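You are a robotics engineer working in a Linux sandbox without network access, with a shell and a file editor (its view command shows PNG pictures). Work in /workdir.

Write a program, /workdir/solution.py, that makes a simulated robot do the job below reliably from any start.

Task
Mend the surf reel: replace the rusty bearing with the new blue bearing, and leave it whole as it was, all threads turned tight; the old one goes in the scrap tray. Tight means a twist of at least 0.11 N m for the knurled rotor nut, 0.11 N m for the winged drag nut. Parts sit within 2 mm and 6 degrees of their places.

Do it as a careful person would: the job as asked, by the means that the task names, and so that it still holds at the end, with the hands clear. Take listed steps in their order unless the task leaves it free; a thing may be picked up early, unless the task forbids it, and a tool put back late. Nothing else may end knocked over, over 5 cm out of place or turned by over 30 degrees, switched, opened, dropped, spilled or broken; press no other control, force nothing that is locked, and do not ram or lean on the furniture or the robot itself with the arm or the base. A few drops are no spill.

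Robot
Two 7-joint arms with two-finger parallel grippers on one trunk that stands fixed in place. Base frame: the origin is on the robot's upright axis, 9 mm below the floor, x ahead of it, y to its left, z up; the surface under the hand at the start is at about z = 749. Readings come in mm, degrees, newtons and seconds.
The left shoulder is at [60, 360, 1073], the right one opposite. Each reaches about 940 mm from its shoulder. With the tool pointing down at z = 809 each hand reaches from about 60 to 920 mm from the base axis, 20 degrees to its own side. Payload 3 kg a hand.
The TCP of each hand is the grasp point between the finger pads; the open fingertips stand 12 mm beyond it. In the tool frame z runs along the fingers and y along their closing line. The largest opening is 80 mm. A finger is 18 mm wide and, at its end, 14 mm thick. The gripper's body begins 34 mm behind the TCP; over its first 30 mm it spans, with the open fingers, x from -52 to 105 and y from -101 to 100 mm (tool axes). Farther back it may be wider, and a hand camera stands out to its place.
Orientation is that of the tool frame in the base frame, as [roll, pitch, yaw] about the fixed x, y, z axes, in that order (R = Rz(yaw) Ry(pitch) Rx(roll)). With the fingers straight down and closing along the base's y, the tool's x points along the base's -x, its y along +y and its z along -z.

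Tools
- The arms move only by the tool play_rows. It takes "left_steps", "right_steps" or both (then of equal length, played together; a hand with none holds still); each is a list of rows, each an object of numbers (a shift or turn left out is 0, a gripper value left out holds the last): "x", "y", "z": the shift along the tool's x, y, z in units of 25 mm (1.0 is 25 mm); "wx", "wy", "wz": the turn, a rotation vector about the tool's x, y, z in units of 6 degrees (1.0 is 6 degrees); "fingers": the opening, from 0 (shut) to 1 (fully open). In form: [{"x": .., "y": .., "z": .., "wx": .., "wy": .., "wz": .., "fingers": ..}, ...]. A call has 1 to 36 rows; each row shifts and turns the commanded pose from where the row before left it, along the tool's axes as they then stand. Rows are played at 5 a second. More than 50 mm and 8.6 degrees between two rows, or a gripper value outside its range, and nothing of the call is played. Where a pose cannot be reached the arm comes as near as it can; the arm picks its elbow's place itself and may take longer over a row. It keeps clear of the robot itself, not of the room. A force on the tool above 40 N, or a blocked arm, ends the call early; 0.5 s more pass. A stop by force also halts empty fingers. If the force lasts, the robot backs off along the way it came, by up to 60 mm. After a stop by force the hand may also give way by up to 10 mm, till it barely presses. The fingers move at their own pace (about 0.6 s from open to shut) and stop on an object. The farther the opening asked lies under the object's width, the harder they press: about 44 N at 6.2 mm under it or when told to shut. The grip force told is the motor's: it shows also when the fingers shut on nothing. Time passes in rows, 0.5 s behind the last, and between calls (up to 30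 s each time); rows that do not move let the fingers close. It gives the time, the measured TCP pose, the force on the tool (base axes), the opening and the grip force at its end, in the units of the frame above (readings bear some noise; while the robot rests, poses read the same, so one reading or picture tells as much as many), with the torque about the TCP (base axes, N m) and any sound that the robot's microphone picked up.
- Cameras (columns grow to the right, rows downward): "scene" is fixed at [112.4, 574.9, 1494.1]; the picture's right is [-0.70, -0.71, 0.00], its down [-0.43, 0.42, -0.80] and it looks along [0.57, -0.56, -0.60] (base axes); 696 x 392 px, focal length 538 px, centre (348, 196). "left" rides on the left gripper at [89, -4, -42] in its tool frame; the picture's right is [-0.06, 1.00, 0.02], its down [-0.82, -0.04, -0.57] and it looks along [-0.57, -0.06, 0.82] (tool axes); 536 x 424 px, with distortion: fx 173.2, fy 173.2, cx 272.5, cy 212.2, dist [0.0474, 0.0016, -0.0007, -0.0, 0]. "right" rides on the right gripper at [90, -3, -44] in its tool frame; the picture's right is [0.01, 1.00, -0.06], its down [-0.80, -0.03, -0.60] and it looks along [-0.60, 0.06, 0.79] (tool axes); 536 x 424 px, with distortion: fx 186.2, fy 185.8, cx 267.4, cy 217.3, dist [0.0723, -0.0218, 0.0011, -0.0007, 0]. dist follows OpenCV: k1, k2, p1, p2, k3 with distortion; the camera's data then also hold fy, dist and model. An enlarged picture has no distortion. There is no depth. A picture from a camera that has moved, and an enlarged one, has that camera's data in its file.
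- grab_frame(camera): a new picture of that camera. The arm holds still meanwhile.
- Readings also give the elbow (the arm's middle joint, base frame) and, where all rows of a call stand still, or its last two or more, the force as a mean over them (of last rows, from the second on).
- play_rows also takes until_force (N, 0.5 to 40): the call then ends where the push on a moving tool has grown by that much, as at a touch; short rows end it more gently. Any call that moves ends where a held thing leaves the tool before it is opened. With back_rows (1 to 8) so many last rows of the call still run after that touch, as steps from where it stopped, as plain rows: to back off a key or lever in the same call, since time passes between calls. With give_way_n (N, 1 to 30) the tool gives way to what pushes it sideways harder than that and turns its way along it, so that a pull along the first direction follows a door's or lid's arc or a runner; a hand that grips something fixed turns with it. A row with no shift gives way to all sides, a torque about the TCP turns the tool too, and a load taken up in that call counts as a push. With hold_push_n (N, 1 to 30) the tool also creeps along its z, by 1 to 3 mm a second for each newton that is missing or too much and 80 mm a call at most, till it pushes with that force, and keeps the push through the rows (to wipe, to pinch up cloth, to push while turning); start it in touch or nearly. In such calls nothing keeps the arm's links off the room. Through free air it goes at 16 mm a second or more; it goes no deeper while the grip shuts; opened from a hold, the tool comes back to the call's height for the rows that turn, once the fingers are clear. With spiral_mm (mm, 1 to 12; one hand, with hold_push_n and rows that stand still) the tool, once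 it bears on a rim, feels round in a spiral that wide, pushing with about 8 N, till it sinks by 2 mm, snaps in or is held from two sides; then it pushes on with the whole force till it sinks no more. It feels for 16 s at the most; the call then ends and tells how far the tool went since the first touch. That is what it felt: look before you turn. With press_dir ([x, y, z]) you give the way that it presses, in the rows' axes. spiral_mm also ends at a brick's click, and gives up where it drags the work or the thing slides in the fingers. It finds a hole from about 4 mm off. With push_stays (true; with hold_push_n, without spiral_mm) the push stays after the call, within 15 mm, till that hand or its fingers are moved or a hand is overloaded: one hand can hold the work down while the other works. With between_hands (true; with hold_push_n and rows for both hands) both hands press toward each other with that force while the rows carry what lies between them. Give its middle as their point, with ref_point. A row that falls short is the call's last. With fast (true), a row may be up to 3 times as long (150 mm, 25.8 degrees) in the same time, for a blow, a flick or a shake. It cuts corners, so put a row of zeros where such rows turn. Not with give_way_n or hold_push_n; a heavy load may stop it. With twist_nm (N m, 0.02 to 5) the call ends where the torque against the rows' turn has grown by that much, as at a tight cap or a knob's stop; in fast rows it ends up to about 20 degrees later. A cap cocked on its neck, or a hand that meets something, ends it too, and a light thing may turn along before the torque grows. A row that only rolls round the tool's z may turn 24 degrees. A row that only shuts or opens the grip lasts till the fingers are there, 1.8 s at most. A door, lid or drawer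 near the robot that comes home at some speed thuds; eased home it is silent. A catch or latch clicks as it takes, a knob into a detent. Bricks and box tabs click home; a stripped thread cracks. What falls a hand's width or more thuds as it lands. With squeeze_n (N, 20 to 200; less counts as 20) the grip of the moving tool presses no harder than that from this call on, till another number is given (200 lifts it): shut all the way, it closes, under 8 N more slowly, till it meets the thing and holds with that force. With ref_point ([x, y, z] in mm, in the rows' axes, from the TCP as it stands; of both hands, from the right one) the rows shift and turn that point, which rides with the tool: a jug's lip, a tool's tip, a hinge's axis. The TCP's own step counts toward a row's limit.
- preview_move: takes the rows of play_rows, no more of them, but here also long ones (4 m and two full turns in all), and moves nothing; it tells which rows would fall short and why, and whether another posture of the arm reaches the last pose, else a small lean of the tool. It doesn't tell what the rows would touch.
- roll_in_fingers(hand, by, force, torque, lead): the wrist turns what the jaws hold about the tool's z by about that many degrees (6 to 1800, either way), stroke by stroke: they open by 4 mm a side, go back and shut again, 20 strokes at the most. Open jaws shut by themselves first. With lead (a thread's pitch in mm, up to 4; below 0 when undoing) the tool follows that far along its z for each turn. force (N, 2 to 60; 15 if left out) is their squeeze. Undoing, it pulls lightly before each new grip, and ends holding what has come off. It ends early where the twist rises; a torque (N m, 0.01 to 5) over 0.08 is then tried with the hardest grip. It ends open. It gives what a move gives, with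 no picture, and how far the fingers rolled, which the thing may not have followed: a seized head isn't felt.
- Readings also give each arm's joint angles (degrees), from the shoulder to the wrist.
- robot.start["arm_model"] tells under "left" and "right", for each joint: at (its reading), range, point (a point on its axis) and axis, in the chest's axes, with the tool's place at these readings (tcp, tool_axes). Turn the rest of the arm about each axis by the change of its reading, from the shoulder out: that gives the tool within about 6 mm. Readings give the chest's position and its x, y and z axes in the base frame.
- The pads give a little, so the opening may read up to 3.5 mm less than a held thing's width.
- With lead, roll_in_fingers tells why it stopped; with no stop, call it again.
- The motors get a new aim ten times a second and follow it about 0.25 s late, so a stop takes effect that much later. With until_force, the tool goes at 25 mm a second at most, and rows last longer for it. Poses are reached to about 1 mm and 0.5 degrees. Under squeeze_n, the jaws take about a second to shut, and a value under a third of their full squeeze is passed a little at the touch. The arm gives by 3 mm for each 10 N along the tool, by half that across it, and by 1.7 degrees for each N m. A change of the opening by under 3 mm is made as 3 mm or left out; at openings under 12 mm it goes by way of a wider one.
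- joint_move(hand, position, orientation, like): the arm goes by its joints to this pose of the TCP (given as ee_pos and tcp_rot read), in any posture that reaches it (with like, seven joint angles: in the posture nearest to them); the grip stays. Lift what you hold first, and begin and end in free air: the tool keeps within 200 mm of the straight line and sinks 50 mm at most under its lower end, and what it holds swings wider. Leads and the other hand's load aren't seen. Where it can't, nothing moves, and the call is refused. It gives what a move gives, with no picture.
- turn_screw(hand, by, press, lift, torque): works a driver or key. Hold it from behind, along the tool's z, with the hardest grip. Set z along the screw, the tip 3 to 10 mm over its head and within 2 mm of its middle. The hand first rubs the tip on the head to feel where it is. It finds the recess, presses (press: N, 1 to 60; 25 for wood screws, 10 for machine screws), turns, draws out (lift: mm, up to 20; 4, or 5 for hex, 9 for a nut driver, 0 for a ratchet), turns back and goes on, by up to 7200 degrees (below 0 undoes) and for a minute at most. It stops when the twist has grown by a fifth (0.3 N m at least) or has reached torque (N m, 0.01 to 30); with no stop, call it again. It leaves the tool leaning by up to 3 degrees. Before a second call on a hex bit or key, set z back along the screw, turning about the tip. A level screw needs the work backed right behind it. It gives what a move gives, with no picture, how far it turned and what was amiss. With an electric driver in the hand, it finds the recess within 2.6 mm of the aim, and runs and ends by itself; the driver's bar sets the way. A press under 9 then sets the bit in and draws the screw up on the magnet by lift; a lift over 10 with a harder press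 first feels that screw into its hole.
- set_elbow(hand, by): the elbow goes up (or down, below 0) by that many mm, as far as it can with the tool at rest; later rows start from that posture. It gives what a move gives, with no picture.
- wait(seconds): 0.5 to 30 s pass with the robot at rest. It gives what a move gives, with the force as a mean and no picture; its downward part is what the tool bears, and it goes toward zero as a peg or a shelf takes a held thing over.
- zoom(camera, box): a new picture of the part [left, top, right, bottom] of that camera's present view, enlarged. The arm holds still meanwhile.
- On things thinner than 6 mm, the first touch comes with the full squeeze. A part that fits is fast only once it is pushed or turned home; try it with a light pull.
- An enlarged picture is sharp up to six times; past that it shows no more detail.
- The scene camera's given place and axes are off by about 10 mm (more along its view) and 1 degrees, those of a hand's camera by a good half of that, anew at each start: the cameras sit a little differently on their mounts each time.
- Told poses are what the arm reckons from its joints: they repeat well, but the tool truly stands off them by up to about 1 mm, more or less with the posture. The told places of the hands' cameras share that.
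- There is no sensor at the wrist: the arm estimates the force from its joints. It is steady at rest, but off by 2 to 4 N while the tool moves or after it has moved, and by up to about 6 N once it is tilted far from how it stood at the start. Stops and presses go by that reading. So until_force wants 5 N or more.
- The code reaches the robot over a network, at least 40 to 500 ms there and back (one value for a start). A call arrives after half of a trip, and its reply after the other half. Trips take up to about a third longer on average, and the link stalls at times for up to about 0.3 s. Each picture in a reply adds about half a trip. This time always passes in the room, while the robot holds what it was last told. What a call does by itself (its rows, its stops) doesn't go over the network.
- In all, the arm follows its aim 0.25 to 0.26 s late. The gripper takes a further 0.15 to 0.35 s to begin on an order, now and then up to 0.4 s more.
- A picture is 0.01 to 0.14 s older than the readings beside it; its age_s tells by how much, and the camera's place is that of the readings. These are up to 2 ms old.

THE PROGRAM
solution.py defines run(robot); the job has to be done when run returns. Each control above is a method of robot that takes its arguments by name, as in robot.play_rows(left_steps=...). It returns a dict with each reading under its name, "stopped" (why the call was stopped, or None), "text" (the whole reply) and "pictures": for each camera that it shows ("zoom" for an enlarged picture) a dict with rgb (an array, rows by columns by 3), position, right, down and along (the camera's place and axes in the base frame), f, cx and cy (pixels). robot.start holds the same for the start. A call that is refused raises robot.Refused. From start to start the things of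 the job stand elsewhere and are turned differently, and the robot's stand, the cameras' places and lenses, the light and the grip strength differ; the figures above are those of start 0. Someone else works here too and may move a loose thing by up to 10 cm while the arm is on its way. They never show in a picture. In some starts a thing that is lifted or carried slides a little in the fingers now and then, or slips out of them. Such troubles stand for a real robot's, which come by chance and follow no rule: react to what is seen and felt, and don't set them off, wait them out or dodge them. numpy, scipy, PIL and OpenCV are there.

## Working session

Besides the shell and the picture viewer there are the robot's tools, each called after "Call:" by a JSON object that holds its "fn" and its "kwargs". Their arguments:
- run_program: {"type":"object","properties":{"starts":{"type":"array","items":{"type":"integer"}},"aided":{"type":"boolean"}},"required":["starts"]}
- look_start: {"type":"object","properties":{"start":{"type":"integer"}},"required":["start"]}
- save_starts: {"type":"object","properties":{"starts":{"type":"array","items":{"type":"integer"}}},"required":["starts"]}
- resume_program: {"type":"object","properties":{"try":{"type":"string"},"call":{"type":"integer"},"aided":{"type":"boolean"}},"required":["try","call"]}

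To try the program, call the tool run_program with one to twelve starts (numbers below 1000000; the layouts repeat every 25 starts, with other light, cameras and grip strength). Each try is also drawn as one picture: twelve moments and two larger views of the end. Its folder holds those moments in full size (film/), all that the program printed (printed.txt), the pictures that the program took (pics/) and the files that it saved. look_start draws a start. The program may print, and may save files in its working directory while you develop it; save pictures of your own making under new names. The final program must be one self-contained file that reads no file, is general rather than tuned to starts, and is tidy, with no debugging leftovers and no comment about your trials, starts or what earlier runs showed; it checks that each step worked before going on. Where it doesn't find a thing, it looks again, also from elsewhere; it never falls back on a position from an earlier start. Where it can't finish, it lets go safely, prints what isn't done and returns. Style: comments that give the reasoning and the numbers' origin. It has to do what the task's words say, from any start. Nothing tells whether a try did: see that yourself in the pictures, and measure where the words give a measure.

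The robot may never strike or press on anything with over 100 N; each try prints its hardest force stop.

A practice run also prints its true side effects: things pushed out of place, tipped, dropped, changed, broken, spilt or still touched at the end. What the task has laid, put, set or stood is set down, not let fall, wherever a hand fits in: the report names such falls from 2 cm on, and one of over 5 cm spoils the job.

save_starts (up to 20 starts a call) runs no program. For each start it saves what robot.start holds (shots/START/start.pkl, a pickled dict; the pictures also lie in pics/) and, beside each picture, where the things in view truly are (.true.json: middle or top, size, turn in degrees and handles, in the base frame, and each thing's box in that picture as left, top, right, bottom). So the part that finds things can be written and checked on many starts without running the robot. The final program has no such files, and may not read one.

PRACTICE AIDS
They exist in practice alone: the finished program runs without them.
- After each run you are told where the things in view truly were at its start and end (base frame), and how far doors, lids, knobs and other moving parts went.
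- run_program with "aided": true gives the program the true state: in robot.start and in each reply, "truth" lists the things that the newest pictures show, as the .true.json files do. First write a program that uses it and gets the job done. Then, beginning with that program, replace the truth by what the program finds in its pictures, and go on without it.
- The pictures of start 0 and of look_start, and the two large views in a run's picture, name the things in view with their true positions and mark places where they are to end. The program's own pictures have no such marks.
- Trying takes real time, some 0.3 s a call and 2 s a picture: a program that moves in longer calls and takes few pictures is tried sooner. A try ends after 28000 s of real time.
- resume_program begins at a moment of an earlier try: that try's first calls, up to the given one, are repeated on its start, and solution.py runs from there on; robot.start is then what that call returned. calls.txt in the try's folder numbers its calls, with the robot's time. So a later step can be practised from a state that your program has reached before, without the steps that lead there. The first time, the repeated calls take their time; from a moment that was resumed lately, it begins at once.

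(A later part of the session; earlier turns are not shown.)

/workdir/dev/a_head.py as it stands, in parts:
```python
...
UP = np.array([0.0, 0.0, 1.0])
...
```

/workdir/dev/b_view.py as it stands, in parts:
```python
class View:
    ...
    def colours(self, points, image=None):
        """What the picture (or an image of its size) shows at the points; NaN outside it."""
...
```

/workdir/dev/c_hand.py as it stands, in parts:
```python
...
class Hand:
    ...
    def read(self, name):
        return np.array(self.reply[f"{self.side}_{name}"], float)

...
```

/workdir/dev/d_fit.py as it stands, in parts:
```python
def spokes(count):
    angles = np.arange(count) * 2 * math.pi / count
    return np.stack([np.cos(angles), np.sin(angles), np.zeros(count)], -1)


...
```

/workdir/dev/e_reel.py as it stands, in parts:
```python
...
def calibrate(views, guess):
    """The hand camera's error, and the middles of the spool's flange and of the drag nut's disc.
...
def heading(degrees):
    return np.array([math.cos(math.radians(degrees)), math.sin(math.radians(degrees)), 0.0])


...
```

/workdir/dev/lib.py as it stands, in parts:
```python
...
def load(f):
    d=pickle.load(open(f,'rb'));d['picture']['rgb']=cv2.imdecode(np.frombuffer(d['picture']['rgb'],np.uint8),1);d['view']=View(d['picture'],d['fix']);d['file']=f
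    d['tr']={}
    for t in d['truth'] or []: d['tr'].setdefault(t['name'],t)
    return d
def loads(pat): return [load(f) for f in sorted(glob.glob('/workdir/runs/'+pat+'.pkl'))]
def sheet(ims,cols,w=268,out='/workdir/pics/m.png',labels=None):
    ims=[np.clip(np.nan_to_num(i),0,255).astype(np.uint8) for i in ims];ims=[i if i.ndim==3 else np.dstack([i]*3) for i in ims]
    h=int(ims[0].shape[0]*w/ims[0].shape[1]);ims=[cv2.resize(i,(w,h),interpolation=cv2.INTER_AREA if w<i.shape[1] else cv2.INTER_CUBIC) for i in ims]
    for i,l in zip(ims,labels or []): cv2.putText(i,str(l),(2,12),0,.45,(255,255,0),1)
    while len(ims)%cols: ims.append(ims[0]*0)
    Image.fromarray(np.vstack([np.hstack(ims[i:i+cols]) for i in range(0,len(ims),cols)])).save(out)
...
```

View /workdir/pics/m.png

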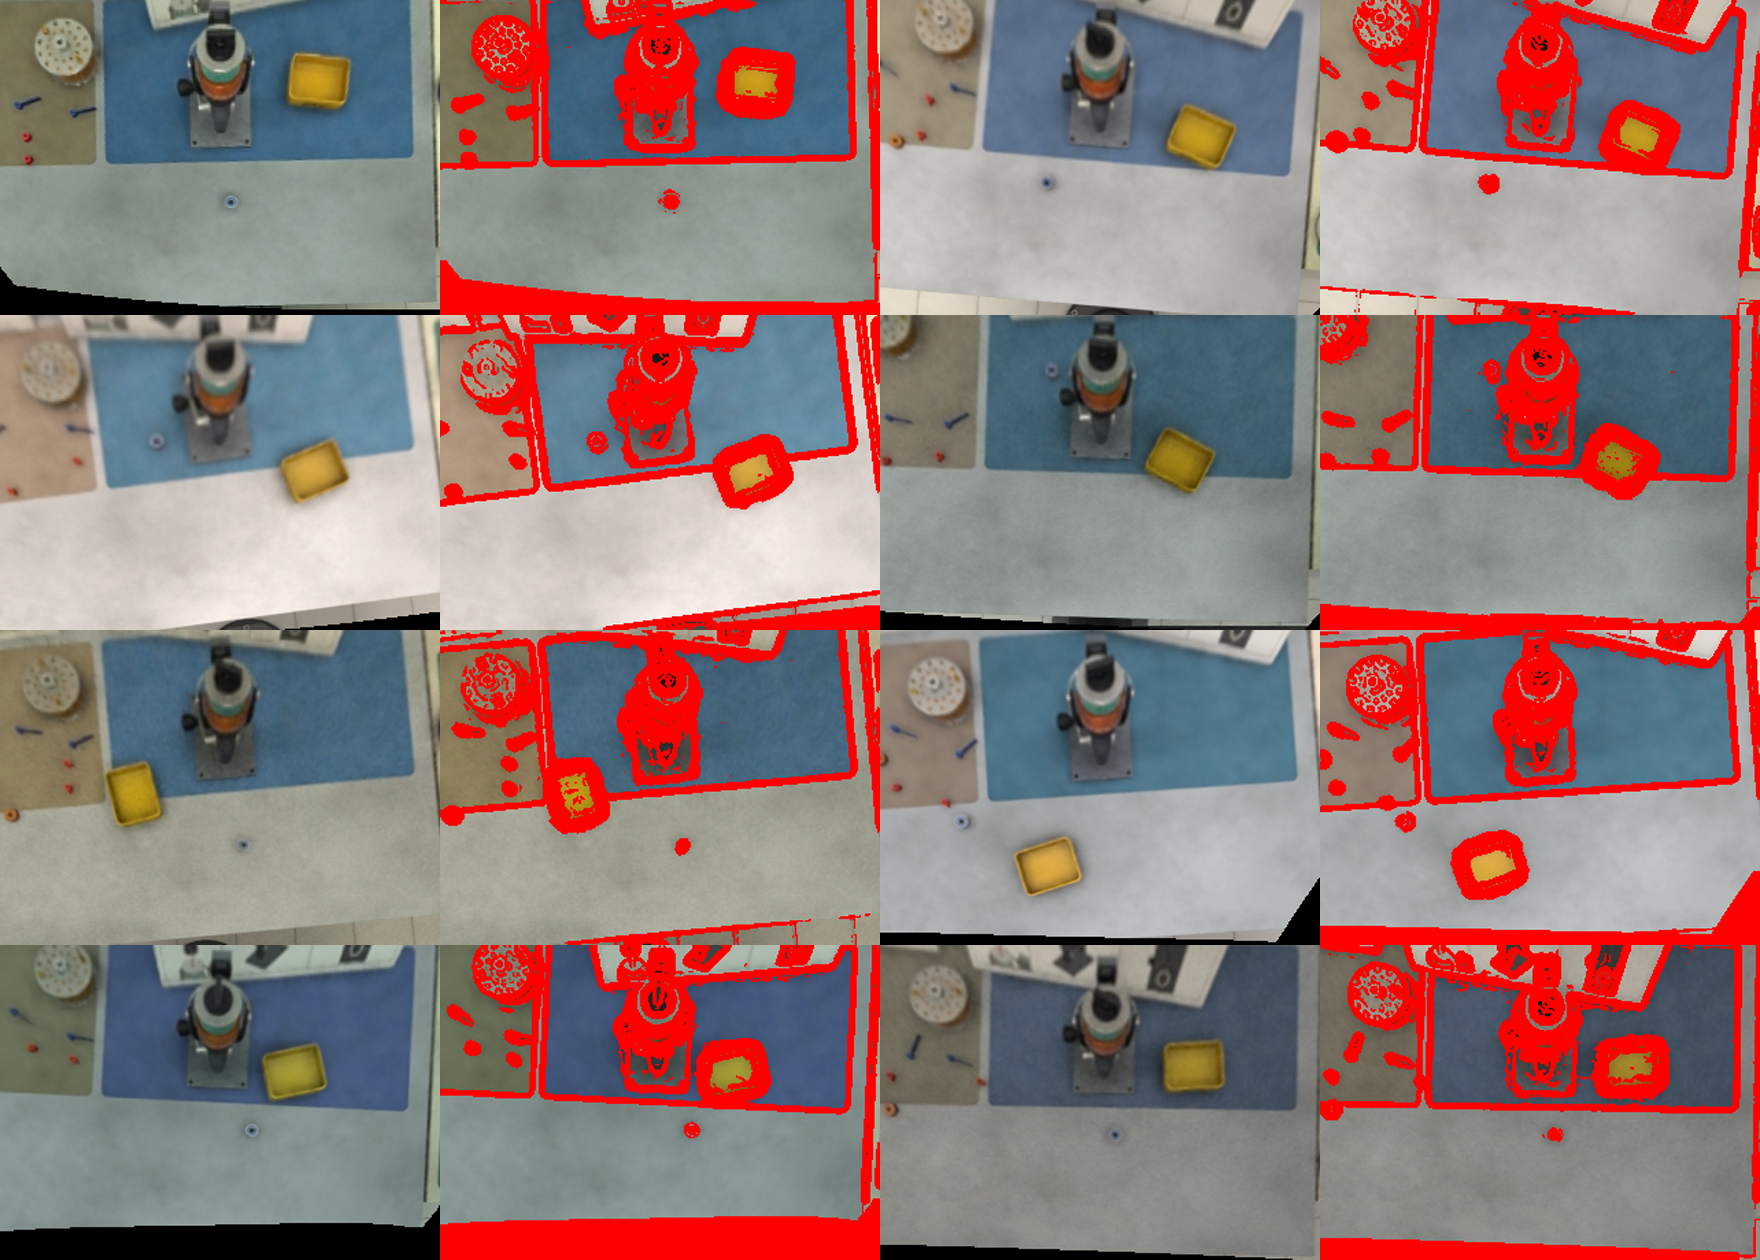

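```bash
cd /workdir && cat > /tmp/t.py <<'E'
exec(open('/workdir/dev/lib.py').read())
ims=[]
for n in (0,3):
    D=loads(f'049_start{n}/v*cal');A=pickle.load(open(f'/workdir/runs/049_start{n}/A.pk','rb'));y=D[0]['tr']['surf reel rotor']['yaw']+90
    V=[d['view'] for d in D];calibrate(V,A+157*UP);A=A+UP
    ex,ey=heading(y),heading(y+90)
    a,b=np.meshgrid(np.arange(-50,50,.2),np.arange(50,-50,-.2))
    for i in (0,1,3,5):
        im=np.nan_to_num(V[i].colours(A+140*UP+a[...,None]*ex+b[...,None]*ey))
        im=255*(im/255)**.7
        g=(abs((a+.05)%10)<.1)|(abs((b+.05)%10)<.1);im[g]=im[g]*.6+np.array([100,100,0])
        ims.append(im)
sheet(ims,4,440)
E
python3 /tmp/t.py
```

```text
(no output)
```

View /workdir/pics/m.png

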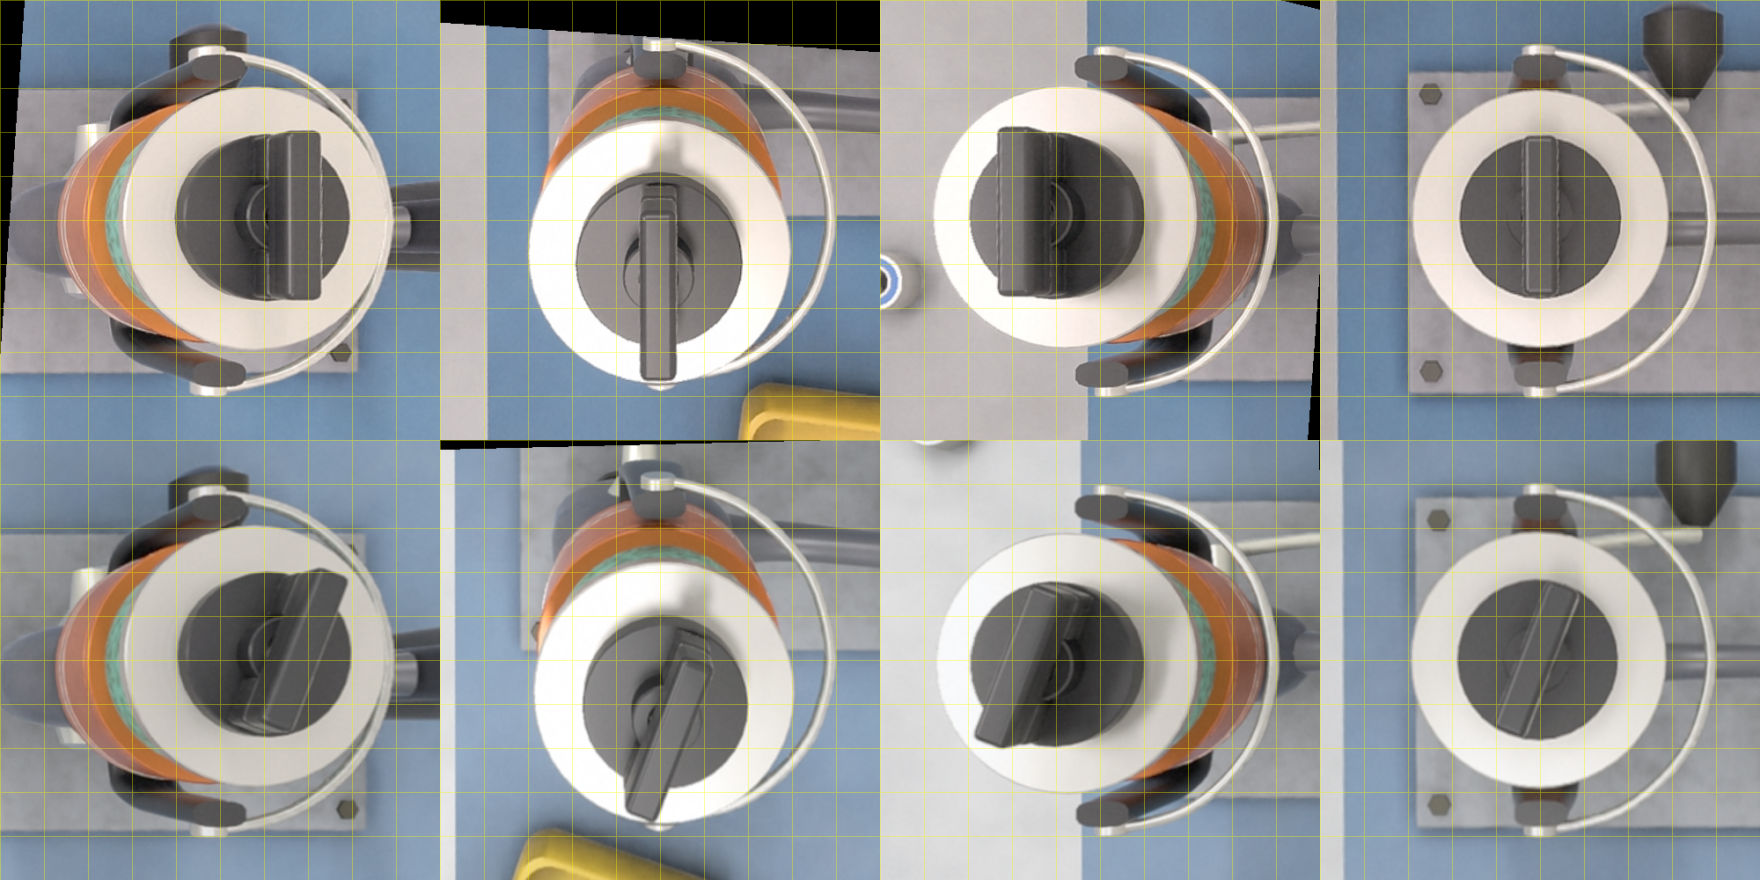

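```bash
cd /workdir && cat >> dev/e_reel.py <<'E'
def rotor_angle(views, foot):
    """Direction of the rotor's bail. The dark tops of its two arms give the angle, the bright wire the side."""
    ring = spokes(16)
    arms = np.vstack([ring * (6.0, 3.1, 0) + (0, side * 35.0, 56) for side in (1, -1)])
    outward = 0.8 * np.vstack([ring, ring])
    wire = np.array([heading(a) for a in range(-70, 71, 5)])

    def brightness(points, angle):
        turned = foot + Rotation.from_euler("z", angle, degrees=True).apply(points)
        return np.array([np.log(view.colours(turned).mean(-1) + 10) for view in views])

    def arm_edges(angle):
        step = brightness(arms + outward, angle) - brightness(arms - outward, angle)
        return np.nansum(np.minimum(np.maximum(step, -0.5 * step), 0.5))

    def wire_gleam(angle):
        inside, on, outside = (brightness(wire * r + (51 + 5 * wire[:, :1]) * UP, angle) for r in (36.5, 38.7, 41))
        return np.nansum(np.minimum(abs(on - inside), 0.3) + np.minimum(abs(on - outside), 0.3))

    angles = np.arange(-90, 90, 0.5)
    scores = np.array([arm_edges(angle) for angle in angles])
    angle = angles[sum(np.roll(scores, k) for k in range(-2, 3)).argmax()]
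    return float(max((angle, angle + 180), key=wire_gleam))


E
cat > /tmp/t.py <<'E'
exec(open('/workdir/dev/lib.py').read())
import time
for R,n,tag,sel in [(48,n,'two',[0,3,4,6,7,8]) for n in (4,6,7,11)]+[(47,n,'cal',[0,1,4,5,7,8]) for n in (2,)]+[(49,n,'cal',range(6)) for n in (0,3)]:
    D=loads(f'0{R}_start{n}/v*{tag}');t=D[0]['tr']['surf reel spool'];F=np.array(t['centre'][:2]+[t['foot_top_z'][1]])
    V=[D[i]['view'] for i in sel];t0=time.time()
    fix,fl,nut,m=calibrate(V,F+[6,-5,12]);t0=time.time();print(n,rotor_angle(V,fl-72*UP),time.time()-t0,D[0]['tr']['surf reel rotor']['yaw']+90,[rotor_angle([v],fl-72*UP) for v in V])
E
python3 /tmp/t.py
```

```text
4 7.0 0.10469985008239746 7.0 [7.0, 3.5, 7.0, 7.5, 7.0, 7.0]
6 -1.5 0.09921526908874512 -2.0 [-1.5, -1.0, -1.5, -1.5, -1.5, -1.5]
7 5.0 0.10129404067993164 5.0 [5.0, 5.0, 5.0, 5.0, 5.0, 5.0]
11 4.5 0.09705615043640137 4.0 [4.0, 248.0, 4.0, 4.0, 4.5, 4.5]
2 -1.0 0.10058045387268066 -1.0 [-1.5, -1.5, -1.0, -1.0, -1.0, -1.5]
0 1.5 0.10088896751403809 1.0 [1.0, 1.5, 1.5, 1.5, -39.5, 1.0]
3 -5.0 0.09681153297424316 -5.0 [-5.0, 63.0, -5.0, -5.0, -4.5, -5.0]
```

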